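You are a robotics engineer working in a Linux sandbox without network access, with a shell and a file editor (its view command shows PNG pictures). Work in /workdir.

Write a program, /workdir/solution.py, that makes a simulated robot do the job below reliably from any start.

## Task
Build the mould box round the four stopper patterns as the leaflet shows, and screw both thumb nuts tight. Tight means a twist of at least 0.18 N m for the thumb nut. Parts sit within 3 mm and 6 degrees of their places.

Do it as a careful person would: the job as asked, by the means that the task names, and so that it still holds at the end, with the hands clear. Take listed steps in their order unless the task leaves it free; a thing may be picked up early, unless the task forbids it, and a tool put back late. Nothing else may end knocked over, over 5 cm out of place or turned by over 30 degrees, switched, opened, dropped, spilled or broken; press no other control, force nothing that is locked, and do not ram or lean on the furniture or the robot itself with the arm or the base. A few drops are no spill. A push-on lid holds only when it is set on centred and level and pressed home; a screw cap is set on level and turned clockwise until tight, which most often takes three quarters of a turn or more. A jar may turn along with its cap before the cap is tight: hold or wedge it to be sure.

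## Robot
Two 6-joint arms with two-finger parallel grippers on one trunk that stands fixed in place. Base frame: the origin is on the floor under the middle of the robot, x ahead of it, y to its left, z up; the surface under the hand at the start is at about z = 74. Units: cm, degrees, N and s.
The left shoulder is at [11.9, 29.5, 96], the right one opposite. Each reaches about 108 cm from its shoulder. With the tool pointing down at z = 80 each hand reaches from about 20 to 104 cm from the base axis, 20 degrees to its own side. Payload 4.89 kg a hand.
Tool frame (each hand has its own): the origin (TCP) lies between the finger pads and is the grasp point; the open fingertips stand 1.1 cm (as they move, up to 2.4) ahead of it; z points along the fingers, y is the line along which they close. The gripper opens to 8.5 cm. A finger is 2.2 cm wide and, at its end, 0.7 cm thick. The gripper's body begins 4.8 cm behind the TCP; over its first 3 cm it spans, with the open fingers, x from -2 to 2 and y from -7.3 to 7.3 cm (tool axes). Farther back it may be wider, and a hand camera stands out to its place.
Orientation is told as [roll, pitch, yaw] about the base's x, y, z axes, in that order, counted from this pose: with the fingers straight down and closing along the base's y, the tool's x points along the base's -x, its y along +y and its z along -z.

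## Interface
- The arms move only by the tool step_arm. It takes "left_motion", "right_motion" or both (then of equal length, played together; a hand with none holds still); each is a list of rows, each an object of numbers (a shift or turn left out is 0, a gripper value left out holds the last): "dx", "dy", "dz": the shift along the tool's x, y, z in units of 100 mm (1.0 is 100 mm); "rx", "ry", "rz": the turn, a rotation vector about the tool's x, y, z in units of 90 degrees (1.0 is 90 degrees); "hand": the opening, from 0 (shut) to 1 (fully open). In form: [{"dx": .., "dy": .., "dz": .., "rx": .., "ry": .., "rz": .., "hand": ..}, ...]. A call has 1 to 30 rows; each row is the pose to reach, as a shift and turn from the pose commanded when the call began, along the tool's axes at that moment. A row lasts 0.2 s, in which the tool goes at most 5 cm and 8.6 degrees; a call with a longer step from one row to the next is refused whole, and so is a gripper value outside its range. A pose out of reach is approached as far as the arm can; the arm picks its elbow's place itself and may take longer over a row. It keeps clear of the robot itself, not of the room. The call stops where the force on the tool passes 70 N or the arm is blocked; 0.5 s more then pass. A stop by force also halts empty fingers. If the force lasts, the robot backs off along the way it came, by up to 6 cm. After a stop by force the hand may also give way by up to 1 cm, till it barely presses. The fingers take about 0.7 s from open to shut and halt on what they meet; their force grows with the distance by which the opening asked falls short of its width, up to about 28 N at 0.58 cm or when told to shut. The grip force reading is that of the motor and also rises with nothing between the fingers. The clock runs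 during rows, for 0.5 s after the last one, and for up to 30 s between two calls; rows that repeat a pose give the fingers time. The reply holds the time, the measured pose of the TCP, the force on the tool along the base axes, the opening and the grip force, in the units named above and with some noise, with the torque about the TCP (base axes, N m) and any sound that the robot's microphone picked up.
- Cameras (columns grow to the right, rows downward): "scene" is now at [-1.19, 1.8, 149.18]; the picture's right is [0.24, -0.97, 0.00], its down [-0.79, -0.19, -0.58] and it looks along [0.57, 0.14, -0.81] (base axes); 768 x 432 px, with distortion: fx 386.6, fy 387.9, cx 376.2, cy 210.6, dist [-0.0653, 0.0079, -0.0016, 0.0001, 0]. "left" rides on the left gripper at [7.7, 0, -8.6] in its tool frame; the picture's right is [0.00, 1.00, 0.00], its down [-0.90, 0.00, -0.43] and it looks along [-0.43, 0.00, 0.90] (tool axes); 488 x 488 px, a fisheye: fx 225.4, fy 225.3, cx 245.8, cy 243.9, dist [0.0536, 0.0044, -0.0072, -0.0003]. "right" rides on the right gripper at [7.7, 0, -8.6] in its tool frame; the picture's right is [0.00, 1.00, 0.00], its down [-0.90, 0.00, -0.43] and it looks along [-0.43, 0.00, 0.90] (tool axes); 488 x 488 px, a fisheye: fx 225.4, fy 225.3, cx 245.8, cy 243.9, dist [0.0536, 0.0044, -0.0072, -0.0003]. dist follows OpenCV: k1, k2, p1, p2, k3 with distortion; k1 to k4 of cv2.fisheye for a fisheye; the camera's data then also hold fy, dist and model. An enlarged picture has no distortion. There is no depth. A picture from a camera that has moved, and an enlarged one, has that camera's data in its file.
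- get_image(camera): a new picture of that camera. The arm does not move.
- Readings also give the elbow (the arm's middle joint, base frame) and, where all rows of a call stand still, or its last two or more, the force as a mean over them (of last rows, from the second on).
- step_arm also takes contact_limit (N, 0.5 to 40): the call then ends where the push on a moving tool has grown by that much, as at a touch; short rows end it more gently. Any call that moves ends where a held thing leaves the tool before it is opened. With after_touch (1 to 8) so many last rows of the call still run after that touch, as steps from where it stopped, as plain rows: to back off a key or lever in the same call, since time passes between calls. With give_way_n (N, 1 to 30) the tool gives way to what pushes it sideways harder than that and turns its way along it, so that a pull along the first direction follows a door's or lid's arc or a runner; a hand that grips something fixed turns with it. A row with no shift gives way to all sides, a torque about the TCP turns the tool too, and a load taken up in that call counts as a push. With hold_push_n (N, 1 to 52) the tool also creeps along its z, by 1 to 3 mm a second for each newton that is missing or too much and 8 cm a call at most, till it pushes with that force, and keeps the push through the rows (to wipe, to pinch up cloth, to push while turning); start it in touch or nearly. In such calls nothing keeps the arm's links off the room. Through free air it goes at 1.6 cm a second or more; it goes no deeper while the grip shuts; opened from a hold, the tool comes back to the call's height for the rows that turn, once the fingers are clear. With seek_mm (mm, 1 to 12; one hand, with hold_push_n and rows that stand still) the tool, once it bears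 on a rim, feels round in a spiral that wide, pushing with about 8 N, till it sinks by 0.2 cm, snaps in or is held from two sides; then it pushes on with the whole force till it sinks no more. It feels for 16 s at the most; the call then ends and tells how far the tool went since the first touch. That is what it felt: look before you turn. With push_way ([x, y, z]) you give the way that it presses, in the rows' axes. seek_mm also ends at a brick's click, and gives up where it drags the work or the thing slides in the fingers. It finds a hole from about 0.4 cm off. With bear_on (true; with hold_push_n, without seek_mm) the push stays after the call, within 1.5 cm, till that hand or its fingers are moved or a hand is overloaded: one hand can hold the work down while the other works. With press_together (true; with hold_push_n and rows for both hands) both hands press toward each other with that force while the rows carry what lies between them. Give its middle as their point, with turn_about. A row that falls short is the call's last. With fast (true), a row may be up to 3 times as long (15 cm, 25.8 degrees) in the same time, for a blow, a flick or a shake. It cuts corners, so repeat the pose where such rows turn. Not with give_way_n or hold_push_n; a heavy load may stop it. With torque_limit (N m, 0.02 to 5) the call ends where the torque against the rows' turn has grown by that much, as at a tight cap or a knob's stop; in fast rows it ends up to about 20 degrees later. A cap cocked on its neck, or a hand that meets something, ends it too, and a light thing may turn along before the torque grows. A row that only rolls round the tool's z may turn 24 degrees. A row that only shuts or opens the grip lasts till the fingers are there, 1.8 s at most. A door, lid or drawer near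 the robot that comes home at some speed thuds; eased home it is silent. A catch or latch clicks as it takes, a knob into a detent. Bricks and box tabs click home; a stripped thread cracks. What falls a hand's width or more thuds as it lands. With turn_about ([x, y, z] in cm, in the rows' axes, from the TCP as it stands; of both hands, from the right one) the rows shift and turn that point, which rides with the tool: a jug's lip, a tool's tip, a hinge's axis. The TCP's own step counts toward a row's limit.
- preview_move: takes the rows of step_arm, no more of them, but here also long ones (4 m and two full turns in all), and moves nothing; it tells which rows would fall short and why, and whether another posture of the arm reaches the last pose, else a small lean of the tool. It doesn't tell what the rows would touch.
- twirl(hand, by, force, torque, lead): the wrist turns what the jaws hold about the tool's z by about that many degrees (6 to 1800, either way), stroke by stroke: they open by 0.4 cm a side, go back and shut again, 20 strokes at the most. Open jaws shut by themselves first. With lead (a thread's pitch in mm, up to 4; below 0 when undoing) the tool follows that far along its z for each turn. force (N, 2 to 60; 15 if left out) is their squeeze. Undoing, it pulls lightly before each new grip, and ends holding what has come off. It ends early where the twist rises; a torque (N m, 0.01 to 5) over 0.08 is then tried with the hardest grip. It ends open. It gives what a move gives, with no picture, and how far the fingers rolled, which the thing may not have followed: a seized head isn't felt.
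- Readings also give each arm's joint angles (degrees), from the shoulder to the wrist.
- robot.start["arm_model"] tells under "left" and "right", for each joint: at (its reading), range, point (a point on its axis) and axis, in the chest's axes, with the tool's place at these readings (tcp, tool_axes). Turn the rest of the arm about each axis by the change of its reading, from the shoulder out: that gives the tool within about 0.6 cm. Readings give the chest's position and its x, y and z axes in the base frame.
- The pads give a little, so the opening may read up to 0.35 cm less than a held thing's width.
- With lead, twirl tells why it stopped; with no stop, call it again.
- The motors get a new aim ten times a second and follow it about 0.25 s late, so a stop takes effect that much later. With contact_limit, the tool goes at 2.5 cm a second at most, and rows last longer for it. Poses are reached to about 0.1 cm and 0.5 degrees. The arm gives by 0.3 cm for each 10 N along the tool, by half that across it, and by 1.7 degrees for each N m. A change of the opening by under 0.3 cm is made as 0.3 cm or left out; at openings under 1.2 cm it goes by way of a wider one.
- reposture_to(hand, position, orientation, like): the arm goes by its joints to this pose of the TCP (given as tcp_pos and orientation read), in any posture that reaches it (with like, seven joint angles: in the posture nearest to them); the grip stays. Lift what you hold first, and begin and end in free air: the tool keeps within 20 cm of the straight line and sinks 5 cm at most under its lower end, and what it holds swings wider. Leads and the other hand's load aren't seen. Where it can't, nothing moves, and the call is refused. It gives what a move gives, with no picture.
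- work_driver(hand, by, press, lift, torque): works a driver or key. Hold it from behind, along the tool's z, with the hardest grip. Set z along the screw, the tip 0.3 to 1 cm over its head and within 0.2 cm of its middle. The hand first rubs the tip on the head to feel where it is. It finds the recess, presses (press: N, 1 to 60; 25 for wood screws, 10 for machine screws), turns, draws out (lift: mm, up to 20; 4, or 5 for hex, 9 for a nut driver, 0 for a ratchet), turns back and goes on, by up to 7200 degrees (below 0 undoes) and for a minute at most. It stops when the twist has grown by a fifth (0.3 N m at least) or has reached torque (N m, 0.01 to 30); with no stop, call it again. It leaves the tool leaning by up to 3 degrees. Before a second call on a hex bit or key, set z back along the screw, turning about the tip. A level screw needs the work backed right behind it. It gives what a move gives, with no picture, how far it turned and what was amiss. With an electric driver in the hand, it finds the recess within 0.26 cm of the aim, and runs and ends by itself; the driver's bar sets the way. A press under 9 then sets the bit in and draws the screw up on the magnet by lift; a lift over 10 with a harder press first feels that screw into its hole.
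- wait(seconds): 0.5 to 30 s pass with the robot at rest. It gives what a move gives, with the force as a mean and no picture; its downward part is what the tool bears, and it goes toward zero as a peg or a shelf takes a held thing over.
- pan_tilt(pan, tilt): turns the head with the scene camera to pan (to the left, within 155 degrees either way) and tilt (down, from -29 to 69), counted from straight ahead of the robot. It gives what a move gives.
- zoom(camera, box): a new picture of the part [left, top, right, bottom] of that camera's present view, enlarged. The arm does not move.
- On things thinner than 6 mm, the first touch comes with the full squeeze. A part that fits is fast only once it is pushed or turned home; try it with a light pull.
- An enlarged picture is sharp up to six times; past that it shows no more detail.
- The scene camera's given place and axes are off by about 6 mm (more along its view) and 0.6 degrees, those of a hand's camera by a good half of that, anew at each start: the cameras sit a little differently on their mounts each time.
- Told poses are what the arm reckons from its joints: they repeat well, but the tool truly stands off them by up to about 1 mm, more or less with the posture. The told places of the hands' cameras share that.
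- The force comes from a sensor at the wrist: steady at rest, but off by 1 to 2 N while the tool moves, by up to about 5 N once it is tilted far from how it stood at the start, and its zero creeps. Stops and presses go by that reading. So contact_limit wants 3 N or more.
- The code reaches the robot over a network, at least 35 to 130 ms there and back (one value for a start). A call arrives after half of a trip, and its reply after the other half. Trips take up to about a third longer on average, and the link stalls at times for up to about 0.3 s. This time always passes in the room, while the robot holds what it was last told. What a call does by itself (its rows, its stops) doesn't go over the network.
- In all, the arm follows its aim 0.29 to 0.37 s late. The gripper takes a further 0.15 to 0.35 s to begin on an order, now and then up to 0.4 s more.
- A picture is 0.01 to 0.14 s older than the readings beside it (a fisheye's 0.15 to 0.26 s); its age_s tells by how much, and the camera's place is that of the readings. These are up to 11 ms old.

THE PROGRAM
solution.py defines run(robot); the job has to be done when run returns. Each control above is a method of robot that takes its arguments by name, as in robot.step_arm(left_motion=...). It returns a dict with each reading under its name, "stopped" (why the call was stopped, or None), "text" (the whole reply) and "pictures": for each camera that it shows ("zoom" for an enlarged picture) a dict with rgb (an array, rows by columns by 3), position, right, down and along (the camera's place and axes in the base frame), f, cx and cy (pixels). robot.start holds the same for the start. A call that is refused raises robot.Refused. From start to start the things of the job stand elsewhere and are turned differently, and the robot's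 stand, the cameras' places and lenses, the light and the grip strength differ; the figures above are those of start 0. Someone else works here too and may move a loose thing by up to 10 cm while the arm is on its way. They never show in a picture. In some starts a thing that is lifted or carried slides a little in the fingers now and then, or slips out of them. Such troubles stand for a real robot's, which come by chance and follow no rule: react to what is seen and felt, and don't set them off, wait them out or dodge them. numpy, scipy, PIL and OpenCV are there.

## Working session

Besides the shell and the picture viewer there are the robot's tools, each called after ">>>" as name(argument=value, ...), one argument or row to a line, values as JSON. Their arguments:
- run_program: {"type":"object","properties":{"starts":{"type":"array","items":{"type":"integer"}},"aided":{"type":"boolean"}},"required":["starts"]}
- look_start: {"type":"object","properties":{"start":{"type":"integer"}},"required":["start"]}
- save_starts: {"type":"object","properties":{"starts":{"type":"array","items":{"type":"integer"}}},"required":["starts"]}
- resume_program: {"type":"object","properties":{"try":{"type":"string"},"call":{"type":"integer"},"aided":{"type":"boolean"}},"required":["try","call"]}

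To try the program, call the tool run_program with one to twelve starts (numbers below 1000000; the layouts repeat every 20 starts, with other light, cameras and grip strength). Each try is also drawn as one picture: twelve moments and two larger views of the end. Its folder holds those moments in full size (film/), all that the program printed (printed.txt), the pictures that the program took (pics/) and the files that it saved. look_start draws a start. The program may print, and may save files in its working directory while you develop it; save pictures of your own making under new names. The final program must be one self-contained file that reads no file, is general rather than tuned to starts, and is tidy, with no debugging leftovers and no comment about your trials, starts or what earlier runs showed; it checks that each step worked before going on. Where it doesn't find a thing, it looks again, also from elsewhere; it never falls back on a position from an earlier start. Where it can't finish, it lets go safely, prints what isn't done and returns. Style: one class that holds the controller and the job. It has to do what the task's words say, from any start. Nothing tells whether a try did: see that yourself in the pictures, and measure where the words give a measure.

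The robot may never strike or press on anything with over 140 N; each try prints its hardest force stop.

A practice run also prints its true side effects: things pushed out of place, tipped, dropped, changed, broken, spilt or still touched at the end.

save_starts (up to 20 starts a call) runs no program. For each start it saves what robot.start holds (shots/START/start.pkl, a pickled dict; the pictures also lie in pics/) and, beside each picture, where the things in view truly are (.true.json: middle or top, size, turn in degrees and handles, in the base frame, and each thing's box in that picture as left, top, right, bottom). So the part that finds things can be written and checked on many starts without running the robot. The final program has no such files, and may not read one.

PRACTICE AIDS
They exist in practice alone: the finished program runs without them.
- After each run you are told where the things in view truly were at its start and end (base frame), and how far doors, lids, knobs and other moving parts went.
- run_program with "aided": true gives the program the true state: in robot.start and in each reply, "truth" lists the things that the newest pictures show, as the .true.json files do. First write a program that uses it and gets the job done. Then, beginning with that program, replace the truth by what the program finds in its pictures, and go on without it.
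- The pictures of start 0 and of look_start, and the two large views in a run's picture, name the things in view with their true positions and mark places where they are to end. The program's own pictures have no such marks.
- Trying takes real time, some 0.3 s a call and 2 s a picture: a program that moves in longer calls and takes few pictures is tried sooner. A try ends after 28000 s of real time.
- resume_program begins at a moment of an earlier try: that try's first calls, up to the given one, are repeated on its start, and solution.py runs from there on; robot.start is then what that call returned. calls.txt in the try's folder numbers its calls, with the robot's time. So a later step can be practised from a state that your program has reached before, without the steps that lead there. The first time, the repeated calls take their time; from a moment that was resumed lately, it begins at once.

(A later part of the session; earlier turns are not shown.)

```bash
cd /workdir && sed -n 1,420p src/b_job.py
```

```text
# ---------------------------------------------------------------------- the job

SURVEY_LANES = {"left": (54, 34, 14), "right": (-42, -23, -4)}
SURVEY_STOPS = ((44, 0), (61, 0), (77, 0), (80, 20))    # x and lean
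SURVEY_Z = 108.0
CLEAR_Z = TABLE + 11.5      # over every loose thing
ROW_UNITS = np.array([10, 10, 10, 90, 90, 90])
PLAY = np.array([0.1, 0.1, 0.1, 0.35, 0.35, 0.35])
PITCH = 1.0                 # mm, of the studs' thread
RUN_DOWN = 1850             # how far a started nut turns till it is just short of the bar
SNUG, FIRM, TIGHT = 0.06, 0.21, 0.26    # N m
MOVES_PER_STEP, REPEATS = 36, 5         # how long a step is tried, and how often through the same trouble
LIKELY, SURE = 0.5, 0.7                 # scores of a fallen part, seen from afar and from near
PLUMB = grasp_of(0)
NO_PLAN = SimpleNamespace(grasp=PLUMB, room=-1, cost=1000)


class MouldBuilder:
    """The controller of the two arms, and the job that it does with them.

    One arm works at a time while the other is parked. A step that goes wrong raises
    RuntimeError, or LookupError where a thing is not where it was seen last."""

    def __init__(self, robot):
        self.robot, self.now = robot, robot.start
        self.side = "right"
        self.lens = {side: robot.start["pictures"][side] for side in SIDES}
        self.bias = {side: np.zeros(3) for side in SIDES}
        self.aim = {side: self.tool(side) for side in SIDES}
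        self.correction = {side: np.zeros(6) for side in SIDES}
        self.tone = {side: np.array([0.19, -0.18, 4.5]) for side in SIDES}
        self.plate = self.height = self.cells = self.held = None
        self.work = None        # the part that the hand has gone for, till it is seen in its seat or set down
        self.steps, self.seats, self.parts, self.rack, self.failed_grips = [], [], [], [], []
        self.tight = False

    # ------------------------------------------------------------------ moving

    def tool(self, side=None):
        side = side or self.side
        axes = Rotation.from_euler("xyz", self.now[f"{side}_orientation"], degrees=True).as_matrix()
        return pose(self.now[f"{side}_tcp_pos"] + self.bias[side], axes @ TOOL_DOWN)

    def opening(self):
        return self.now[f"{self.side}_gripper_width"]

    def take(self, reply, aim=None):
        """Takes in a reply. Rows count from the commanded pose, which the arm is within its play of."""
        start, self.now = self.tool()[:3, 3], reply
        if aim is None or reply["stopped"]:
            self.aim[self.side] = self.tool()
        else:
            miss = step_of(inverse(aim) @ self.tool())
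            self.aim[self.side] = nudge(step_of(aim @ nudge(miss - 0.7 * np.clip(miss, -PLAY, PLAY))))
        if self.held:
            way = self.tool()[:3, 3] - start
            self.work.trail = start + way * max(0.5, 1 - 6 / (np.linalg.norm(way) + 1e-6))
            if self.opening() < max(self.held.width - 0.7, 0.2) or "left the tool" in (reply["stopped"] or ""):
                self.held = None
                raise LookupError(f"the {self.work.kind.name} slipped out of the fingers")
        return reply["stopped"]

    def step(self, shifts, opening=None, **options):
        """One call of step_arm, with a row for each shift of the commanded pose."""
        rows = [dict(zip(("dx", "dy", "dz", "rx", "ry", "rz"), (step_of(shift) / ROW_UNITS).tolist()))
                for shift in shifts]
        if opening is not None:
            rows[0]["hand"] = float(np.clip(opening / WIDE_OPEN, 0, 1))
        reply = self.robot.step_arm(**{f"{self.side}_motion": rows}, **options)
        dev.step(self, reply, len(rows), options, self.aim[self.side] @ shifts[-1])  # DEV
        return self.take(reply, None if "hold_push_n" in options else self.aim[self.side] @ shifts[-1])

    def follow(self, path, opening=None, rest=0, **options):
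        """Takes the tool through the poses and rests at the last. Tells why it stopped short, if so."""
        path = list(path) + [path[-1]] * rest
        while path:
            aim = self.aim[self.side]
            path[:1] = between(self.side, aim, path[0], stride=4.9)
            shifts = list(takewhile(lambda shift: np.linalg.norm(turn_vector(shift)) < 165,
                                    (inverse(aim) @ tool for tool in path[:30])))
            stopped = self.step(shifts, opening, **options)
            if stopped:
                return stopped
            if np.linalg.norm((self.tool() - path[len(shifts) - 1])[:3, 3]) > 1.5:
                return "it fell short"
            del path[:len(shifts)]
        return None

    def move(self, goal, stride=4.0, **options):
        path = between(self.side, self.aim[self.side], goal, stride)
        return self.follow([pulled_in(self.side, tool) for tool in path], **options)

    def lift(self, height, stride=0.6, **options):
        return self.move(drawn_back(self.aim[self.side], height), stride, **options)

    def press(self, force, rows=6, **options):
        """Pushes straight down with a force."""
        self.step([pose()] * rows, hold_push_n=force, push_way=(-self.tool()[2, :3]).tolist(), **options)

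    def set_opening(self, opening):
        self.step([pose()], opening)

    def built(self):
        return [(STUDS, self.plate)] + [(seat.kind, self.plate @ seat.pose) for seat in self.seats if seat.filled]

    def loose(self, but=None):
        return [(part.kind, part.pose) for part in self.parts if part is not but]

    def known(self, but=None):
        """The kinds and poses of all the things that have been measured."""
        return self.loose(but) + self.built() + [(PLATE, self.plate), (PINS, self.plate)] + self.rack

    def relief(self, but=None):
        return relief(self.height, solids_of(self.known(but)))

    def held_solids(self):
        return placed(self.held.kind, self.tool() @ self.held.grip) if self.held else []

    def hand_and_load(self, opening):
        """Points all over the hand and what it holds, in the tool frame."""
        load = placed(self.held.kind, self.held.grip) if self.held else []
        return np.vstack([hand_points(round(opening + 0.3))] + [edge_points(solid) for solid in load])

    def travel(self, goal, opening=None):
        """Goes up, across and down to a pose by the lowest way that keeps off everything."""
        if self.height is None:
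            path = route(self.side, self.aim[self.side], goal, SURVEY_Z, 0)
        else:
            path = best_route(self.relief(), self.side, self.aim[self.side], goal,
                              self.hand_and_load(max(self.opening(), opening or 0)))
        if opening is not None and self.tool()[2, 3] < CLEAR_Z + 2:
            rise = sum(gap(tool, path[0]) < 0.1 for tool in path)
            stopped = self.follow(path[:rise]) or self.follow(path[rise - 1:], opening, rest=3)
        else:
            stopped = self.follow(path, opening, rest=3)
        if stopped:
            raise RuntimeError(f"the {self.side} arm was stopped on its way: {stopped}")

    def park(self):
        self.travel(hand_pose((42, 62 * SIDES[self.side], SURVEY_Z), 0))

    def take_turn(self, side):
        if self.side != side:
            self.park()
        self.side = side

    # ------------------------------------------------------------------ looking

    def look(self, point, radius):
        """An enlarged view from the working hand of what lies within radius of a point."""
        lens = self.lens[self.side]
        x, y, z = carry(inverse(self.tool() @ MOUNT), point)
        angle = np.arctan2(np.hypot(x, y), z)
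        middle = (lens["cx"], lens["cy"]) + lens["f"] * angle * np.array([x, y]) / max(np.hypot(x, y), 1e-6)
        half = int(np.clip(lens["f"] * np.arctan2(radius, np.linalg.norm([x, y, z])), 41, 125))
        left, top = (int(np.clip(place, half + 40, len(lens["rgb"]) - half - 40)) - half for place in middle)
        box = [left, top, left + 2 * half, top + 2 * half]
        picture = self.robot.zoom(camera=self.side, box=box)["pictures"]["zoom"]
        tone = table_tone(picture["rgb"])
        if tone is not None:
            self.tone[self.side] = tone
        view = make_view(picture, self.tone[self.side], self.opening(), self.correction[self.side])
        drift = 0.15 * np.clip((view.tool - self.tool())[:3, 3], -0.2, 0.2)
        self.bias[self.side] += drift
        self.aim[self.side] = pose(drift) @ self.aim[self.side]
        dev.picture(self, view, picture)  # DEV
        return view

    def scan(self):
        """Views of the whole table, each arm's of its own half."""
        views = {side: [] for side in SIDES}
        for side in SIDES:
            self.take_turn(side)
            self.travel(hand_pose((SURVEY_STOPS[0][0], SURVEY_LANES[side][0], SURVEY_Z), 0), WIDE_OPEN)
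            for lane, y in enumerate(SURVEY_LANES[side]):
                for x, lean in SURVEY_STOPS[::-1] if lane % 2 else SURVEY_STOPS:
                    if self.move(hand_pose((x, y, SURVEY_Z), 0, lean), rest=1) is None:
                        views[side].append(self.look((x + 3 + 0.8 * lean, y, TABLE), 30))
        return views

    def views_round(self, point, radius):
        """Views of a place from four sides."""
        if not self.held and point[1] * SIDES[self.side] < -12:
            self.take_turn(other_side(self.side))
        views = []
        for i, j in QUARTERS:
            x = np.clip(point[0] + 7, 48, 68) + 9 * i
            self.travel(hand_pose((x, point[1] + 9 * j, TABLE + 27), 0, np.clip(1.5 * (point[0] - x), 0, 30)),
                        None if self.held else WIDE_OPEN)
            views.append(hide(self.look(point, radius), self.held_solids()))
        return views

    def survey(self):
        """Finds the plate, the loose parts and all else that stands on the table."""
        views = self.scan()
        everything = views["left"] + views["right"]
        found = candidates(everything, PLATE, 4)
        scores = [ring_colours(everything, frame).max(0).min() for frame in found]
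        if max(scores, default=0) < 0.2:
            raise LookupError("the base plate was not found")
        self.plate = found[int(np.argmax(scores))]
        for side in reversed(SIDES):
            self.calibrate(side)
            for view in views[side]:
                view.sight = inverse(view.told @ nudge(self.correction[side]))
        self.steps = leaflet(read_rings(everything, self.plate))
        self.seats = sum(self.steps, [])
        self.rack, walls = find_rack(everything, placed(PLATE, self.plate))
        wanted = Counter(seat.kind.name for seat in self.seats)
        self.parts = walls + find_parts(everything, wanted, solids_of([(PLATE, self.plate)] + self.rack))
        self.height = carve(everything, solids_of(self.known()))
        self.cells = search_cells(everything, solids_of(self.known()), self.height)
        dev.survey(self)  # DEV

    def calibrate(self, side):
        """Finds how the hand's camera sits, from views of the plate at several turns and places."""
        self.take_turn(side)
        middle, groups = carry(self.plate, (0, 0, DECK)), []
        heading = np.degrees(np.arctan2(middle[1] - 42 * SIDES[side], middle[0] - 6)) + 12 * SIDES[side]
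        for shift, turns in (((0, 11, 31), [0]), ((0, 0, 31), (-120, 0, 120)), ((0, 0, 14), (120, 0, -120)),
                             ((0, -11, 31), [0])):
            groups.append([])
            for angle in turns:
                if self.move(hand_pose(middle + turn((0, 0, heading)) @ shift, heading + angle), rest=3) is None:
                    groups[-1].append(hide(self.look(middle, 15), placed(STUDS, self.plate)))
        correction, plate, support = calibrate(groups, self.plate)
        dev.log("calibrated", side, correction, plate[:2, 3], yaw_of(plate), support)  # DEV
        if support < 0.6:
            raise LookupError("the base plate could not be measured")
        self.correction[side], self.plate = correction, plate

    def measure(self, part):
        """Measures a loose part from where the hand is. Tells whether it is about where it was thought to be."""
        kind, before = part.kind, part.pose
        view = self.look(middle_of(kind, before), max(6.5, kind.size + 2))
        others = solids_of(self.built() + self.loose() * (not kind.flat))
        frame = remeasure(hide_nearer(view, others, middle_of(kind, before)), kind, before)
        if frame is None:
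            raise LookupError(f"the {kind.name} is not where it was")
        part.pose = frame
        return (np.linalg.norm(middle_of(kind, before) - middle_of(kind, frame)) < 0.7
                and np.linalg.norm(turn_vector(inverse(before) @ frame)) < 8)

    def measure_plate(self, seat):
        """Measures the plate from over a seat. Tells whether it is about where it was."""
        middle = carry(self.plate, (0.6 * seat.pose[0, 3], 0.6 * seat.pose[1, 3], DECK))
        view = hide(self.look(middle, 14), solids_of(self.built()) + self.held_solids())
        level = upright(*self.plate[:2, 3], TABLE, yaw_of(self.plate))
        frame, support = fit([view], PLATE, level, (0.5, 0.5, 0.1, 0, 0, 2), search=0.5)
        dev.fit(self, "plate", view, PLATE, self.plate, frame, 0, support)  # DEV
        if support > 0.55:
            self.plate = frame
        return support > 0.55

    def find_plate_again(self):
        """Looks for the plate round where it was."""
        views, fits = self.views_round(self.plate[:3, 3], 24), []
        for frame in [self.plate] + candidates(views, PLATE, 3):
            frame = frame @ upright(0, 0, 0, 180 * (abs(wrap(yaw_of(frame) - yaw_of(self.plate))) > 90))
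            for search in (1.5, 0.5):
                frame, support = fit(views, PLATE, frame, (2, 2, 0, 0, 0, 5), search)
            fits.append((support, frame))
        support, frame = max(fits, key=lambda option: option[0])
        dev.log("plate again", frame[:3, 3], yaw_of(frame), support)  # DEV
        if support < 0.3:
            raise LookupError("the base plate was not found again")
        self.plate = frame

    def locate(self, views, kind, guesses, least):
        """The poses at which the views show a part with at least some score, the likeliest first."""
        finds = locate(views, kind, self.cells[kind.colour], self.height, self.known(), guesses)
        dev.located(self, views, kind, finds, guesses, least)  # DEV
        return [find.pose for find in finds if find.score > least]

    def find_again(self, kind, trail=None, guesses=()):
        """Looks for a part round where it was last, or else over the whole table, and tells whether it is found."""
        seats = [seat for seat in self.seats if seat.kind is kind and not seat.filled]
        guesses = [*guesses] + [self.plate @ seat.pose for seat in seats]
        for near in [trail, None][trail is None:]:
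            views = sum(self.scan().values(), []) if near is None else self.views_round(near, 20)
            for guess in self.locate(views, kind, guesses, LIKELY)[:3]:
                views = self.views_round(middle_of(kind, guess), kind.size + 3)
                for frame in self.locate(views, kind, [guess], SURE)[:1]:
                    home = [seat for seat in seats if is_home(kind, self.plate @ seat.pose, frame)]
                    if home:
                        home[0].filled = True
                    else:
                        self.parts.append(SimpleNamespace(kind=kind, pose=frame))
                    return True
        return False

    def look_at_held(self):
        kind = self.held.kind
        if kind.flat and not self.held.edgewise:
            return self.look(carry(self.tool(), (0.55 * kind.half[0], 0, 2)), 0.7 * kind.half[0] + 2)
        return self.look(middle_of(kind, self.tool() @ self.held.grip), max(4.0, kind.size + 0.5))

    def fit_held(self, view, guess, spread, search=0.35):
        """How the held part sits in the tool's frame, and the share of its edges that agree."""
        frame, support = fit_along([view], self.held.kind, view.tool @ guess, spread, search, search=search)
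        dev.fit(self, "held", view, self.held.kind, view.tool @ guess, frame, 0, support)  # DEV
        return inverse(view.tool) @ frame, support

    def hold(self, grip, width, askew):
        """Notes that the part in work is between the fingers."""
        self.held = SimpleNamespace(kind=self.work.kind, grip=grip, width=width, askew=askew,
                                    edgewise=abs(grip[1, 1]) < 0.7)
        self.note_grip()

    def note_grip(self):
        """Measures the part between the fingers. Unless it is askew, it stands where its height is known."""
        held, view = self.held, self.look_at_held()
        spread = (0.2, 0.2, 0.1, 1.5, 1.5, 0.5) if held.askew else (0.2, 0.2, 0.003, 0.3, 0.1, 0.5)
        grip, support = self.fit_held(view, held.grip, spread)
        if support > 0.5:
            held.grip = grip
        seen, _ = self.fit_held(view, held.grip, slide_spread(held.kind))
        off = step_of(inverse(held.grip) @ seen)
        held.seen = seen if np.linalg.norm(off[:3]) < 0.25 and np.linalg.norm(off[3:]) < 3 else held.grip

    def check_grip(self):
        """Follows up a slide of the held part in the fingers."""
        held, view, spread = self.held, self.look_at_held(), slide_spread(self.held.kind)
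        _, still = fit([view], held.kind, view.tool @ held.seen, spread / 60, search=0.35)
        seen, support = self.fit_held(view, held.seen, spread)
        if support < 0.5:
            seen, support = max((seen, support), self.fit_held(view, held.seen, 3 * spread, search=1.0),
                                key=lambda option: option[1])
        if support > max(0.5, still + 0.2):
            dev.log("SLIDE", step_of(inverse(held.seen) @ seen), still, support)  # DEV
            held.askew |= tilt_of(inverse(held.seen) @ seen) > 2.5
            held.grip, held.seen = seen @ inverse(held.seen) @ held.grip, seen

    def inspect(self, seat):
        """Tells whether the part sits in its seat, looking from a second side if the first view leaves doubt."""
        kind, frame, views = seat.kind, self.plate @ seat.pose, []
        for shift, play in ((None, 0.06), ((0, 6, 0), 0.2), ((0, -12, 0), 0.2)):
            if shift is None:
                self.lift(max(CLEAR_Z + 4 - self.tool()[2, 3], 4), stride=2, rest=3)
            else:
                self.travel(self.aim[self.side] @ pose(shift))
            views.append(self.look(middle_of(kind, frame), max(5.0, kind.size + 2)))
            seen, support = fit(views, kind, frame, (play, play, 0.4, 2, 2, 2 * bool(kind.fold)))
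            dev.fit(self, "seated", views[-1], kind, frame, seen, 0, support)  # DEV
            if support > 0.6 and is_home(kind, frame, seen):
                return True
        return False

    # ------------------------------------------------------------------ planning

    def place_option(self, seat, side, grasp):
        """The cost, the pose on the plate and the pinch with which the arm best seats a part after a grasp.

        The pose is None where the part has to be laid down again first."""
        kind, options = seat.kind, []
        if grasp.edgewise:
            return (*self.place_option(seat, other_side(side), PLUMB)[:2], edge_pinch(kind))
        direct = grasp.steps == 0 and (seat.roomy or abs(grasp.pitch) + abs(grasp.slant) < 10)
        for angle in seat.turns if direct else ():
            spot = seat.pose @ upright(0, 0, 0, angle)
            pinch = pinch_pose(kind, grasp.slant, grasp.pitch, seat.aside * spot[1, 0])
            tool = self.plate @ spot @ pinch
            if reachable(side, tool) and reachable(side, raised(tool, seat.depth + 4)):
                options.append((strain(side, tool), spot, pinch))
        return min(options, key=lambda option: option[0], default=(6, None, pinch_pose(kind, grasp.slant, grasp.pitch)))

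    def effort(self, side, tool):
        """A cost for how the arm stands at a pose and for the failures near it, or None if it is out of reach."""
        if not (reachable(side, tool) and reachable(side, raised(tool, 4))):
            return None
        failures = sum(gap(tool, other) < 2 and np.linalg.norm(turn_vector(inverse(tool) @ other)) < 25
                       for other in self.failed_grips)
        return strain(side, tool) + 0.3 * (side != self.side) + 4 * failures

    def plan(self, seat, part, ranges):
        """The arm and the square grasp of a part that have the most room and take the fewest steps."""
        best, options = NO_PLAN, {}
        for grasp, side in product(grasps(part.kind, part.pose), SIDES):
            if best.cost < grasp.cost:
                break
            key = (side, grasp.edgewise, grasp.slant, round(grasp.pitch))
            cost, spot, pinch = options[key] = options.get(key) or self.place_option(seat, side, grasp)
            _, tool = gripping_pose(part.kind, part.pose, grasp, pinch)
            effort = self.effort(side, tool)
            if effort is not None:
                room = arm_clearance(ranges, side, tool, hand_points(round(grasp.opening, 1)))
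                cost += grasp.cost + effort + crowding(room)
                if cost < best.cost:
                    best = SimpleNamespace(seat=seat, part=part, side=side, grasp=grasp, pinch=pinch,
                                           spot=spot, room=room, cost=cost)
        return best

    def plan_roughly(self, seat, part):
        """The best of the rough grasps of a part, with the pads' room worked out exactly."""
        kind, best = part.kind, NO_PLAN
        bounds = facets(self.known(part), middle_of(kind, part.pose), kind.size + 7)
        ranges, unknown = relief(self.height, solids_of(self.known(part) + [(kind, part.pose)])), relief(self.height, [])
        for grasp, pinch in rough_grasps(kind, part.pose):
            if best.cost < grasp.cost:
                break
            _, tool = gripping_pose(kind, part.pose, grasp, pinch)
            pads, upper = (points(round(grasp.opening, 2)) for points in (pad_points, hand_points))
            room = depth_clear(bounds, carry(tool, pads))
            if room < -0.05 or best.cost < grasp.cost + pinching(room):
                continue
            room = min(room, depth_clear(bounds, carry(tool @ pose((0, -grasp.shift, 0)), pad_points(grasp.width))),
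                       *(depth_clear(bounds, carry(drawn_back(tool, height), pads)) for height in (1, 2.5, 5)),
                       clearance(unknown, carry(tool, pads)).min() + 0.3)
            for side in SIDES:
                effort = self.effort(side, tool)
                if effort is not None:
                    free = min(room, arm_clearance(ranges, side, tool, upper[upper[:, 2] < -1]))
                    if grasp.cost + effort + pinching(free) < best.cost:
                        best = SimpleNamespace(seat=seat, part=part, side=side, grasp=grasp, pinch=pinch, spot=None,
                                               room=free, cost=grasp.cost + effort + pinching(free))
        return best

    def plan_drag(self, seat, part):
```

```bash
cd /workdir && sed -n 420,824p src/b_job.py
```

```text
    def plan_drag(self, seat, part):
        """The best way to drag a wall that lies face up out onto the open table."""
        kind, best, ranges = part.kind, NO_PLAN, self.relief(part)
        if kind not in WALLS or abs(part.pose[2, 1]) < 0.7:
            return best
        bounds = facets(self.known(part), middle_of(kind, part.pose), 40)
        for way in drag_ways(kind, part.pose, bounds, ranges, relief(self.height, [])):
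            for tool, side in product(pressing_poses(kind, part.pose), SIDES):
                path = [pose(share * way) @ tool for share in np.linspace(0, 1, 8)]
                efforts = [self.effort(side, path[0]), self.effort(side, path[-1])]
                if None not in efforts:
                    room = min(arm_clearance(ranges, side, station, hand_points(2)) for station in path)
                    cost = 4 + max(efforts) + pinching(room - 0.2) + np.linalg.norm(way) / 5
                    if cost < best.cost:
                        best = SimpleNamespace(seat=seat, part=part, side=side, spot=None, room=room, cost=cost,
                                               grasp=grasp_of(2, opening=2, rough=True, way=way),
                                               pinch=inverse(part.pose) @ tool)
        return best

    def choose(self, seats, parts):
        """The plan for the next of some seats. A part that lies over the plate goes first, one that is hemmed in last."""
        def cheapest(plans):
            return min(plans, key=lambda plan: plan.cost, default=NO_PLAN)

        plate = footprint(placed(PLATE, self.plate))
        parts = [part for part in parts if any(part.kind is seat.kind for seat in seats)]
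        parts = [part for part in parts if plate[cells_of(carry(part.pose, part.kind.corners))].any()] or parts
        plans = []
        for seat in seats:
            plans.append(cheapest(self.plan(seat, part, self.relief(part)) for part in parts if part.kind is seat.kind))
            if plans[-1].room > 0.4 and plans[-1].cost < 12 * plans[-1].grasp.steps + 19:
                return dev.plan(plans[-1])  # DEV
                return plans[-1]
        plan = cheapest(plans)
        if plan.room < 0.25 or plan.cost > 12 * plan.grasp.steps + 22:
            others = [planner(next(seat for seat in seats if seat.kind is part.kind), part)
                      for part in parts for planner in (self.plan_roughly, self.plan_drag)]
            plan = cheapest(others) if cheapest(others).cost < min(plan.cost - 12, 25) else plan
        if plan is NO_PLAN:
            raise RuntimeError(f"the fingers cannot get at the {parts[0].kind.name}")
        return dev.plan(plan)  # DEV
        return plan

    def free_spot(self):
        """A pose for the held part on the bare table, where there is room for the hand and the next grip is easy."""
        kind, grip, ranges = self.held.kind, self.held.grip, self.relief()
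        seat = next(seat for seat in self.seats if seat.kind is kind and not seat.filled)
        points, spots = self.hand_and_load(self.opening() + GAPE), []
        places = [(clearance(ranges, np.array([[x, y, TABLE]]))[0], x, y)
                  for x, y in product(range(38, 76, 3), range(-30, 31, 3)) if np.hypot(x - 6, abs(y) + 42) < 88]
        for rest, yaw in product(lays(kind, grip), range(0, 360, 30)):
            options = []
            for room, x, y in places:
                frame = on_table(kind, upright(x, y, 0, yaw) @ rest)
                tool = off_table(frame @ inverse(grip), self.opening())
                if room > 3.5 and reachable(self.side, tool):
                    options.append((crowding(arm_clearance(ranges, self.side, tool, points) - 0.5) - min(room, 8) / 2
                                    + strain(self.side, tool) + gap(tool, self.tool()) / 50, frame))
            spots += [(cost + 1.5 * self.plan(seat, SimpleNamespace(kind=kind, pose=frame), ranges).cost, frame)
                      for cost, frame in sorted(options, key=lambda option: option[0])[:3]]
        if not spots:
            raise RuntimeError("there is no room on the table to set the part down")
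        return min(spots, key=lambda spot: spot[0])[1]

    # ------------------------------------------------------------------ handling

    def approach(self, plan):
        """Brings the open fingers just over a part, and gives the plan for gripping it as it is found."""
        def over(height):
            _, tool = gripping_pose(kind, part.pose, plan.grasp, plan.pinch)
            return drawn_back(tool, height - carry(tool, fingertips(plan.grasp.opening))[:, 2].min())

        kind, part = plan.part.kind, plan.part
        self.parts = [other for other in self.parts if other is not part]
        self.work, part.seat = part, None
        for _ in range(4):
            part.trail = middle_of(kind, part.pose)
            self.take_turn(plan.side)
            top = heights(kind, part.pose).max()
            self.travel(raised(over(top + 1), max(CLEAR_Z - top - 1, 1)), plan.grasp.opening)
            if self.measure(part):
                self.lower(over(top + 1), stride=1.0, rest=2)
                if self.measure(part):
                    return plan
            plan = self.choose([plan.seat], [part])
        raise LookupError(f"the {kind.name} did not stay in its place")

    def lower(self, goal, **options):
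        """Goes to a pose through what should be free air."""
        if self.move(goal, contact_limit=6, **options):
            self.failed_grips.append(goal)
            self.lift(2)
            raise RuntimeError(f"the {self.side} hand met something")

    def feel_ground(self, tool, width):
        """Takes the open fingers to a pose, or so far that their tips end just off the ground as they close."""
        if self.move(tool @ pose((0, 0, 0.7)), stride=0.08, contact_limit=4):
            tool = self.tool() @ pose((0, 0, tip_reach(self.opening()) - tip_reach(width) - 0.04))
        self.move(tool, stride=0.2, rest=2)

    def drag(self, plan):
        """Puts the fingertips on a wall from just over it, and drags it along the table."""
        _, tool = gripping_pose(plan.part.kind, plan.part.pose, plan.grasp, plan.pinch)
        self.failed_grips.append(tool)
        self.lower(raised(tool, 0.6), stride=0.5)
        if self.move(raised(tool, -0.8), stride=0.1, contact_limit=4):
            self.press(6, rows=4)
            for share in (0.4, 0.4, 0.35):
                shift = self.aim[self.side][:3, :3].T @ plan.grasp.way * share
                if self.step([pose(shift * row / 24) for row in range(1, 25)], hold_push_n=6):
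                    break
        self.work.trail = self.tool()[:3, 3]
        self.lift(3)

    def fetch(self, plan):
        """Picks up a part from just over it."""
        kind, grasp = plan.part.kind, plan.grasp
        frame, tool = gripping_pose(kind, plan.part.pose, grasp, plan.pinch)
        shallow = grasp.edgewise or grasp.rough
        if np.linalg.norm((self.tool() - tool)[:3, 3]) > 2.5:
            self.lower(drawn_back(tool, 1.0), stride=0.5)
        self.lower(drawn_back(tool, 0.3 * shallow), stride=0.3, rest=2)
        if shallow:
            self.feel_ground(tool, grasp.width)
        self.set_opening(max(grasp.width - 1, 0) * shallow)
        if abs(self.opening() - grasp.width) > 0.25 + 0.15 * grasp.rough:
            self.failed_grips.append(tool)
            self.release()
            raise LookupError(f"the fingers missed the {kind.name}")
        grip = inverse(plan.pinch)
        grip[[0, 2], 3] = (inverse(self.tool()) @ frame)[[0, 2], 3]
        self.hold(grip, grasp.width, askew=tilt_of(frame) > 1 or grasp.rough)
        if self.lift(3, contact_limit=20):
            self.release()
            raise RuntimeError(f"the {kind.name} is stuck")
        dev.lifted(self)  # DEV

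    def release(self):
        """Opens the fingers a little and draws them off."""
        self.held = None
        self.set_opening(self.opening() + 0.8)
        self.lift(3)

    def hand_over(self):
        """Passes a flat part that is held by its edges to the other hand, which takes it by its faces."""
        kind, giver, taker = self.held.kind, self.side, other_side(self.side)
        tool, pinch = meeting(kind, giver, taker, self.held.grip)
        self.travel(tool)
        self.check_grip()
        held, frame = self.held, self.tool() @ self.held.grip
        self.side, self.held = taker, None
        try:
            self.travel(frame @ pinch @ pose((0, 0, -9)), kind.width + GAPE + 0.4)
            self.move(frame @ pinch @ pose((0, 0, -3)), stride=1.0, rest=1, contact_limit=6)
            if not self.move(frame @ pinch, stride=0.3, rest=2, contact_limit=5):
                self.set_opening(0)
            if abs(self.opening() - kind.width) > 0.2:
                self.move(frame @ pinch @ pose((0, 0, -9)), stride=1.0, opening=kind.width + GAPE)
                raise RuntimeError(f"the {taker} hand missed the {kind.name}")
        except RuntimeError:
            self.take_turn(giver)
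            self.held = held
            raise
        self.side = giver
        self.set_opening(kind.height + GAPE)
        self.move(self.aim[giver] @ pose((0, 0, -9)), stride=1.0)
        self.take_turn(taker)
        side_up = turned(kind, (180 * (pinch[2, 2] > 0), 0, 0))
        self.hold(inverse(pinch) @ side_up, kind.width, askew=True)

    def touch_down(self):
        """Lowers the held part onto a free spot of the table. A flat part is pressed till it stands square."""
        kind, frame = self.held.kind, self.free_spot()
        self.travel(raised(frame, CLEAR_Z - TABLE) @ inverse(self.held.grip))
        self.check_grip()
        tool = off_table(frame @ inverse(self.held.grip), self.opening())
        if not self.move(raised(tool, 0.8), stride=1.0, contact_limit=6):
            self.move(raised(tool, -0.8), stride=0.08, contact_limit=4)
        if kind.flat and not self.held.edgewise:
            self.press(15, rows=10)
            now = self.tool() @ self.held.grip
            frame = upright(*middle_of(kind, now)[:2], TABLE, yaw_of(now))
            self.held.grip, self.held.askew = inverse(self.tool()) @ frame, False
            self.press(2)
            self.note_grip()
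        return on_table(kind, pose((self.tool() @ self.held.grip)[:3, 3], frame[:3, :3]))

    def set_down(self):
        """Leaves the held part on the table."""
        self.work.pose = self.touch_down()
        self.release()
        self.parts.append(self.work)

    def deliver(self, seat, spot):
        """Takes the held part to its seat and puts it in, from a new look each time that it does not go."""
        def goal():
            return self.plate @ spot @ inverse(self.held.grip)

        def ready():
            if not self.measure_plate(seat):
                self.find_plate_again()
                return False
            self.check_grip()
            return not (self.held.askew and seat.kind in WALLS)

        for _ in range(4):
            if self.held.askew and seat.kind in WALLS:
                self.touch_down()
            self.travel(raised(goal(), CLEAR_Z + 0.5 - TABLE - spot[2, 3]))
            if not ready():
                continue
            self.move(raised(goal(), self.tool()[2, 3] - goal()[2, 3]))
            self.lower(raised(goal(), seat.depth + 0.8), stride=1.0, rest=3)
            if not ready():
                continue
            self.work.seat = seat
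            if seat.kind in WALLS:
                done = self.slide_in(seat, spot)
            else:
                self.move(raised(goal(), seat.depth + 0.5), stride=0.15, rest=1, contact_limit=6)
                done = self.screw_on(seat, goal()) if seat.kind is NUT else self.insert(seat, goal())
            if done:
                return
            self.lift(goal()[2, 3] + seat.depth + 1.5 - self.tool()[2, 3], stride=0.3, contact_limit=20)
            self.held.askew = True
        raise RuntimeError(f"the {seat.kind.name} did not go home")

    def short_of(self, goal):
        return self.tool()[2, 3] - goal[2, 3]

    def insert(self, seat, goal):
        """Lowers the held part onto its pin or into its hole, feeling for it if need be. Tells whether it is home."""
        if not self.move(raised(goal, max(seat.depth - 0.6, 0.3)), stride=0.1, contact_limit=5):
            self.move(raised(goal, -0.6), stride=0.1, contact_limit=6)
        dev.log("touch: left", self.short_of(goal), "of", seat.depth)  # DEV
        force = 8 if seat.kind is DOME else 12
        if self.short_of(goal) > 0.35:
            self.press(force, rows=5, seek_mm=3)
            dev.log("sought: left", self.short_of(goal))  # DEV
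        self.press(force)
        dev.log("pressed: left", self.short_of(goal), "off", (inverse(goal) @ self.tool())[:3, 3])  # DEV
        if self.short_of(goal) > 0.35:
            return False
        self.release()
        return True

    def slide_in(self, seat, spot):
        """Threads the held wall into its slots and slides it down. Tells whether it is home."""
        stations = [self.plate @ spot @ frame @ inverse(self.held.grip) for frame in threading(seat.kind, seat.depth)]
        goal, path = self.plate @ spot @ inverse(self.held.grip), []
        for start, end in zip([self.aim[self.side]] + stations, stations):
            path += between(self.side, start, end, stride=0.14) + [end] * 2
        if not self.follow(path, contact_limit=8) and not self.move(raised(goal, 0.5), stride=0.3, contact_limit=8):
            self.move(raised(goal, -0.6), stride=0.1, contact_limit=8)
        dev.log("touch: left", self.short_of(goal), "of", seat.depth)  # DEV
        if self.short_of(goal) < 0.8:
            self.press(14)
            dev.log("pressed: left", self.short_of(goal), "off", (inverse(goal) @ self.tool())[:3, 3])  # DEV
        if self.short_of(goal) > 0.35:
            return False
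        self.release()
        return True

    def twirl(self, by, torque):
        """Turns the nut between the fingers by an angle. Tells whether it held firm before that."""
        while by > 45:
            reply = self.robot.twirl(hand=self.side, by=min(by, 1800), force=15, torque=torque, lead=PITCH)
            dev.step(self, reply, 0, "twirl %d %.2f" % (by, torque), self.tool())  # DEV
            if self.take(reply):
                slipped_at = re.search(r"about ([\d.]+) N m", reply["stopped"])
                return float(slipped_at[1]) >= FIRM if slipped_at else "twist" in reply["stopped"]
            by -= max(float(reply["fingers rolled"]), 200)
        return False

    def screw_on(self, seat, goal):
        """Starts the held nut on its stud and runs it down close to the bar. Tells whether it caught."""
        self.move(raised(goal, seat.depth - 0.8), stride=0.08, contact_limit=4)
        dev.log("touch: left", self.short_of(goal), "of", seat.depth)  # DEV
        if self.short_of(goal) > seat.depth - 0.05:
            self.press(8, rows=5, seek_mm=2)
        self.step([nudge((0, 0, 0, 0, 0, angle)) for angle in range(10, 121, 10)], hold_push_n=4)
        dev.log("turned: left", self.short_of(goal))  # DEV
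        if self.short_of(goal) > seat.depth - 0.1:
            return False
        self.held = None
        self.twirl(RUN_DOWN, SNUG)
        dev.log("twirled: left", self.short_of(goal))  # DEV
        self.lift(3)
        return True

    def reach_nut(self, seat):
        """Puts the open fingers of the handier arm round a nut on its stud."""
        def tool():
            return raised(self.plate @ spot @ pinch_pose(NUT, 0), 0.1)

        options = {side: self.place_option(seat, side, PLUMB) for side in SIDES}
        self.take_turn(min(SIDES, key=lambda side: options[side][0] + 1.0 * (side != self.side)))
        spot = options[self.side][1]
        if spot is None:
            raise RuntimeError("a thumb nut is out of reach")
        for _ in range(3):
            self.travel(raised(tool(), 3), NUT.width + GAPE)
            if self.measure_plate(seat):
                self.move(raised(tool(), 2), stride=0.5, rest=1)
                self.lower(tool(), stride=0.3, rest=2)
                return
            self.find_plate_again()
        raise LookupError("the base plate did not stay in its place")

    def tighten(self, seats):
        """Tightens the nuts by turns till neither gives any more."""
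        held_firm, trouble = 0, "they kept turning"
        for seat in seats[::-1] * 4:
            try:
                self.reach_nut(seat)
                held_firm = held_firm + 1 if self.twirl(1800, TIGHT) else 0
                self.lift(3)
                self.inspect(seat)  # DEV
            except (RuntimeError, LookupError) as error:
                held_firm, trouble = 0, error
            if held_firm >= 3:
                self.tight = True
                return
        raise RuntimeError(f"the thumb nuts did not come tight: {trouble}")

    def install(self, seats):
        """Takes a part for one of the seats, and puts it in if the grip allows."""
        dev.log("=====", seats[0].kind.name, seats[0].pose[:2, 3])  # DEV
        plan = self.approach(self.choose(seats, self.parts))
        if plan.grasp.way is not None:
            self.drag(plan)
            return
        self.fetch(plan)
        if plan.grasp.edgewise:
            self.hand_over()
        if plan.spot is not None:
            self.deliver(plan.seat, plan.spot)

    def wind_up(self):
        """Sets the part in work down if it is still held, or else sees it in its seat or finds where it has got to."""
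        part = self.work
        if self.held:
            self.set_down()
        elif part.seat and self.inspect(part.seat):
            part.seat.filled = True
        else:
            self.find_again(part.kind, part.trail, [part.pose])
        self.work = None

    def fill(self, seats):
        """Fills the seats of one step, starting over with a part whenever something goes wrong."""
        troubles = Counter()
        for _ in range(MOVES_PER_STEP):
            empty = [seat for seat in seats if not seat.filled]
            if not empty:
                return
            try:
                if self.work:
                    self.wind_up()
                elif any(part.kind is seat.kind for part, seat in product(self.parts, empty)):
                    self.install(empty)
                elif not self.find_again(empty[0].kind):
                    raise LookupError(f"no {empty[0].kind.name} was found")
            except (RuntimeError, LookupError) as trouble:
                dev.log("TROUBLE", repr(trouble))  # DEV
                troubles[str(trouble)] += 1
                if troubles[str(trouble)] == REPEATS:
                    raise
        raise RuntimeError("too much went wrong in one step")

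    def finish(self):
        """Lets go of what is still held, takes the hand clear and tells what is not done."""
        try:
            if self.held:
                self.touch_down()
                self.release()
            self.park()
        except (RuntimeError, LookupError, self.robot.Refused) as trouble:
            print(f"Could not clear away: {trouble}")
        missing = Counter(seat.kind.name for seat in self.seats if not seat.filled)
        if not self.seats:
            print("Not done: nothing has been built.")
        elif missing or not self.tight:
            print("Not done:", ", ".join([f"{count} x {name}" for name, count in missing.items()]
                                         + ["tightening the thumb nuts"] * (not self.tight)))
        else:
            print("The mould box is built and both thumb nuts are tight.")

    def run(self):
        try:
            self.survey()
            for seats in self.steps:
                self.fill(seats)
                if seats[0].kind is NUT:
                    dev.log("===== tighten")  # DEV
                    self.tighten(seats)
        except (RuntimeError, LookupError, self.robot.Refused) as trouble:
            print(f"Stopped: {trouble}")
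        self.finish()


def run(robot):
    dev.run(MouldBuilder, robot)  # DEV
    return  # DEV
    MouldBuilder(robot).run()
```

```bash
cd /workdir && cat dev/x_edge.py && cat dev/t42.py && cat src/dev.py && cat dev/ed.py && ls runs | tail -5
```

```text
import random
def experiment(b):
    rng=random.Random(1)
    b.survey()
    kind=WALLS[int(b.now['time']*100)%2]
    seats=[s for s in b.seats if s.kind is kind]
    plan=b.approach(b.choose(seats,b.parts)); b.fetch(plan)
    frame=b.free_spot(); T=frame@inverse(b.held.grip)
    b.travel(raised(T,12)); 
    T=raised(frame@pose(axes=turn((35,0,0)))@inverse(b.held.grip),.5); b.move(T,stride=1,rest=2)
    b.held=None; b.set_opening(5); b.lift(4); b.work.trail=frame[:3,3]; b.wind_up()
    for trial in range(36):
        mode='ABCD'[trial%4]
        try:
            part=[p for p in b.parts if p.kind is kind and tilt_of(p.pose)>45][0]
            part.pose=on_table(kind,levelled(kind,part.pose))
            b.failed_grips=[]
            plan=b.approach(b.plan(seats[0],part,b.relief(part))); g=plan.grasp
            frame,tool=gripping_pose(kind,part.pose,g,plan.pinch)
            tool=tool@pose((0,rng.uniform(-.25,.25),0))
            b.lower(drawn_back(tool,.3),stride=.3,rest=2)
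            if mode=='D': b.move(raised(tool,.1),rest=1); b.set_opening(6.55)
            touched=b.move(tool@pose((0,0,.9)),stride=.08,contact_limit=4); z0=b.tool()[2,3]; w0=b.opening()
            if mode=='D': b.press(3,rows=4)
            else: b.move(b.tool()@pose((0,0,tip_reach(b.opening())-tip_reach(6)+dict(A=-.04,B=.1,C=.25)[mode])),stride=.2,rest=2)
            z1=b.tool()[2,3]; b.set_opening(5); z2=b.tool()[2,3]; w=b.opening(); F=b.now[b.side+'_ft_force'][2]; w2=0; d=np.zeros(3)
            if w>5.6:
                b.lift(1.5); w2=b.opening()
                b.move(raised(b.tool(),-1.3),stride=.3,rest=1)
            dev.log('TRIAL',mode,kind.name,bool(touched),'z0',z0,'w0',w0,'z1',z1,'dz',z2-z1,'w',w,'F',F,'w2',w2,'g',b.now[b.side+'_gripper_force'])
            b.set_opening(7.2); b.lift(3); b.parts.append(part); b.work=None
        except (RuntimeError,LookupError) as e:
            dev.log('TROUBLE',repr(e))
            if b.work: b.wind_up()
    b.park()
from t28 import *
ims=[]
STAND=shape("stand","wood",[block(0.6,2.6,-1.2,0,x) for x in(-7.5,7.5)]+[block(7.5,.6,-1.2,-.4)],marks=[])
for run,ns in (('014_start17',(314,324)),('014_start7',(128,125))):
    c=cached(run); T=[T for n,T in c['parts'] if n=='clamp bar'][0]; R=records(run)
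    for n in ns:
        v=view(R,n); im=np.ascontiguousarray((255*(v.rgb/255.)**.75).astype(np.uint8))
        z=2; p=carry(T,(0 if run[-2:]=='17' else 7.5*np.sign((inverse(T)@[65.8,-12,74,1])[0]),0,0)); r=10 if run[-2:]=='17' else 5
        for s in STAND.solids:
            u=project(v,carry(T,s)); cv2.polylines(im,[np.round(u[4:]*16).astype(np.int32)],True,(0,255,255),1,shift=4)
        ims.append(crop(v,p,r,im,400))
R=records('015_start10')
for n in (73,74,110,120): ims.append(cv2.imread(glob.glob(f'runs/015_start10/ov/{n:03d}_*')[0])[...,::-1].copy())
show(ims,4,380)


import os, pickle, time, traceback
class Dev:
    def __init__(s):
        s.f=None; s.n=0; s.calls=0; s.t0=time.time(); s.pics=[]; s.hook=None
    def fmt(s,a):
        if isinstance(a,np.ndarray): return np.array2string(a,precision=2,suppress_small=True,separator=',',max_line_width=200).replace(' ','')
        if isinstance(a,(float,np.floating)): return '%.2f'%a
        return str(a)
    def log(s,*a):
        if s.f is None: s.f=open('log.txt','w'); os.makedirs('ov',exist_ok=True); os.makedirs('raw',exist_ok=True)
        print(*[s.fmt(x) for x in a],file=s.f,flush=True)
    def step(s,b,r,n,options,aim):
        s.calls+=1; h=b.side; s.truth=r.get('truth',getattr(s,'truth',None))
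        head=r['text'].split('time:')[0].strip().replace('\n',' ')
        s.log('   .',s.calls,h[0],'t%.0f'%r['time'],'n%d'%n,{k:v for k,v in options.items() if k!='push_way'} or '' if isinstance(options,dict) else options,np.array(r[h+'_tcp_pos'])+b.bias[h],np.array(r[h+'_orientation']),'e',np.array(r[h+'_tcp_pos'])+b.bias[h]-aim[:3,3],'F',np.array(r[h+'_ft_force']),'M',np.array(r[h+'_moment']),'w',r[h+'_gripper_width'],r[h+'_gripper_force'],'STOP '+str(r['stopped']).replace('the commanded pose is now the measured one','').replace('the force on the tool changed by as much as was asked','touch').split('; the commanded')[0] if r['stopped'] else '',('rolled %s'%r.get('fingers rolled')) if 'twirl' in options else '', *[f'{k}={v}' for k,v in r.items() if 'sound' in k or 'heard' in k])
    def picture(s,b,view,picture):
        s.calls+=1; s.n+=1; view.n=s.n
        if s.f is None: s.log('start')
        cv2.imwrite('raw/%03d.jpg'%s.n,picture['rgb'][...,::-1],[cv2.IMWRITE_JPEG_QUALITY,96])
        s.pics.append(dict(n=s.n,call=s.calls,side=b.side,pic={k:v for k,v in picture.items() if k!='rgb'},tone=b.tone[b.side],opening=b.opening(),correction=b.correction[b.side]))
    def fit(s,b,tag,view,kind,before,after,quality,support):
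        d=inverse(before)@after
        s.log('  fit',tag,'#%d'%view.n,kind.name,after[:3,3],'yaw',yaw_of(after),'d',d[:3,3],turn_vector(d),'q',float(quality),'sup',float(support))
        s.pics[-1].setdefault('fits',[]).append(dict(tag=tag,kind=kind.name,before=before,after=after,free=np.packbits(view.free>0)))
        s.overlay(tag,view,kind,after,quality,support)
    def overlay(s,tag,view,kind,after,quality,support):
        im=(255*(view.rgb/255.)**.75*(.6+.4*view.free[...,None])).astype(np.uint8)
        for u in project(view,carry(after,trace(view,kind,after)[0])):
            if 0<=u[0]<487 and 0<=u[1]<487: im[int(round(u[1])),int(round(u[0]))]=(0,255,255)
        cv2.putText(im,'%d %s %s q%.2f s%.2f'%(view.n,tag,kind.name,quality,support),(4,16),0,.5,(255,255,0))
        cv2.imwrite('ov/%03d_%s.jpg'%(view.n,tag),im[...,::-1],[cv2.IMWRITE_JPEG_QUALITY,93])
    def survey(s,b):
        s.log('survey plate',b.plate[:2,3],yaw_of(b.plate),' '.join('%s%.2f(%.0f,%.0f)'%(p.kind.name[:3],getattr(p,'quality',0),*p.pose[:2,3]) for p in b.parts))
        im=cv2.applyColorMap(np.clip(b.height*8+(b.height>0)*30,0,255).astype(np.uint8),cv2.COLORMAP_TURBO); im[footprint(solids_of(b.known()))]=255
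        cv2.imwrite('ov/%03d_map.png'%s.n,im[::-1,::-1])
    def located(s,b,views,kind,finds,likely,least):
        frame=finds[0].pose if finds and finds[0].score>least else None
        s.log('located',kind.name,[v.n for v in views],*(['none'] if frame is None else [middle_of(kind,frame),'tilt',tilt_of(frame),'yaw',yaw_of(frame)]),'scores',*[float(f.score) for f in finds[:3]])
        s.pics[-1]['search']=dict(kind=kind.name,views=[v.n for v in views],free=[np.packbits(v.free>0) for v in views],frame=frame,low=np.packbits(b.cells[kind.colour]),likely=likely,plate=b.plate,built=solids_of(b.built()),loose=solids_of(b.loose()))
        if finds and len(views)<5:
            for v in views: s.overlay('loc',v,kind,finds[0].pose,0,finds[0].score)
    def plan(s,p):
        g=p.grasp; k=p.part.kind
        s.log("plan",k.name,p.side,middle_of(k,p.part.pose),"pitch",g.pitch,"slant",g.slant,"edge",g.edgewise,"steps",g.steps,"room",p.room,"cost",p.cost,"direct",p.spot is not None,*(["DRAG",g.way] if g.way is not None else ["ROUGH w",g.width,"open",g.opening,"shift",g.shift,"base",g.cost,"z",(p.part.pose@p.pinch)[:3,2],"y",(p.part.pose@p.pinch)[:3,1]] if g.rough else []))
        return p
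    def lifted(s,b):
        if s.hook: s.hook(b)
    def run(s,cls,robot):
        b=cls(robot)
        try: (experiment(b) if 'experiment' in globals() else b.run())
        except Exception as e:
            s.log(traceback.format_exc()); print('EXC',repr(e))
        s.log('END filled',sum(x.filled for x in b.seats),'calls',s.calls,'real',time.time()-s.t0,'sim',b.now['time'])
        pickle.dump(s.pics,open('views.pkl','wb'))
dev=Dev()
class Ed:
    def __init__(s,p): s.p=p; s.s=open(p).read()
    def rep(s,a,b,n=1):
        assert s.s.count(a)==n,(a,s.s.count(a)); s.s=s.s.replace(a,b); return s
    def between(s,a,b,new):
        i=s.s.index(a); j=s.s.index(b,i); s.s=s.s[:i]+new+s.s[j:]; return s
    def save(s): open(s.p,'w').write(s.s)
014_start9
015_start10
015_start16
015_start17
015_start4
```

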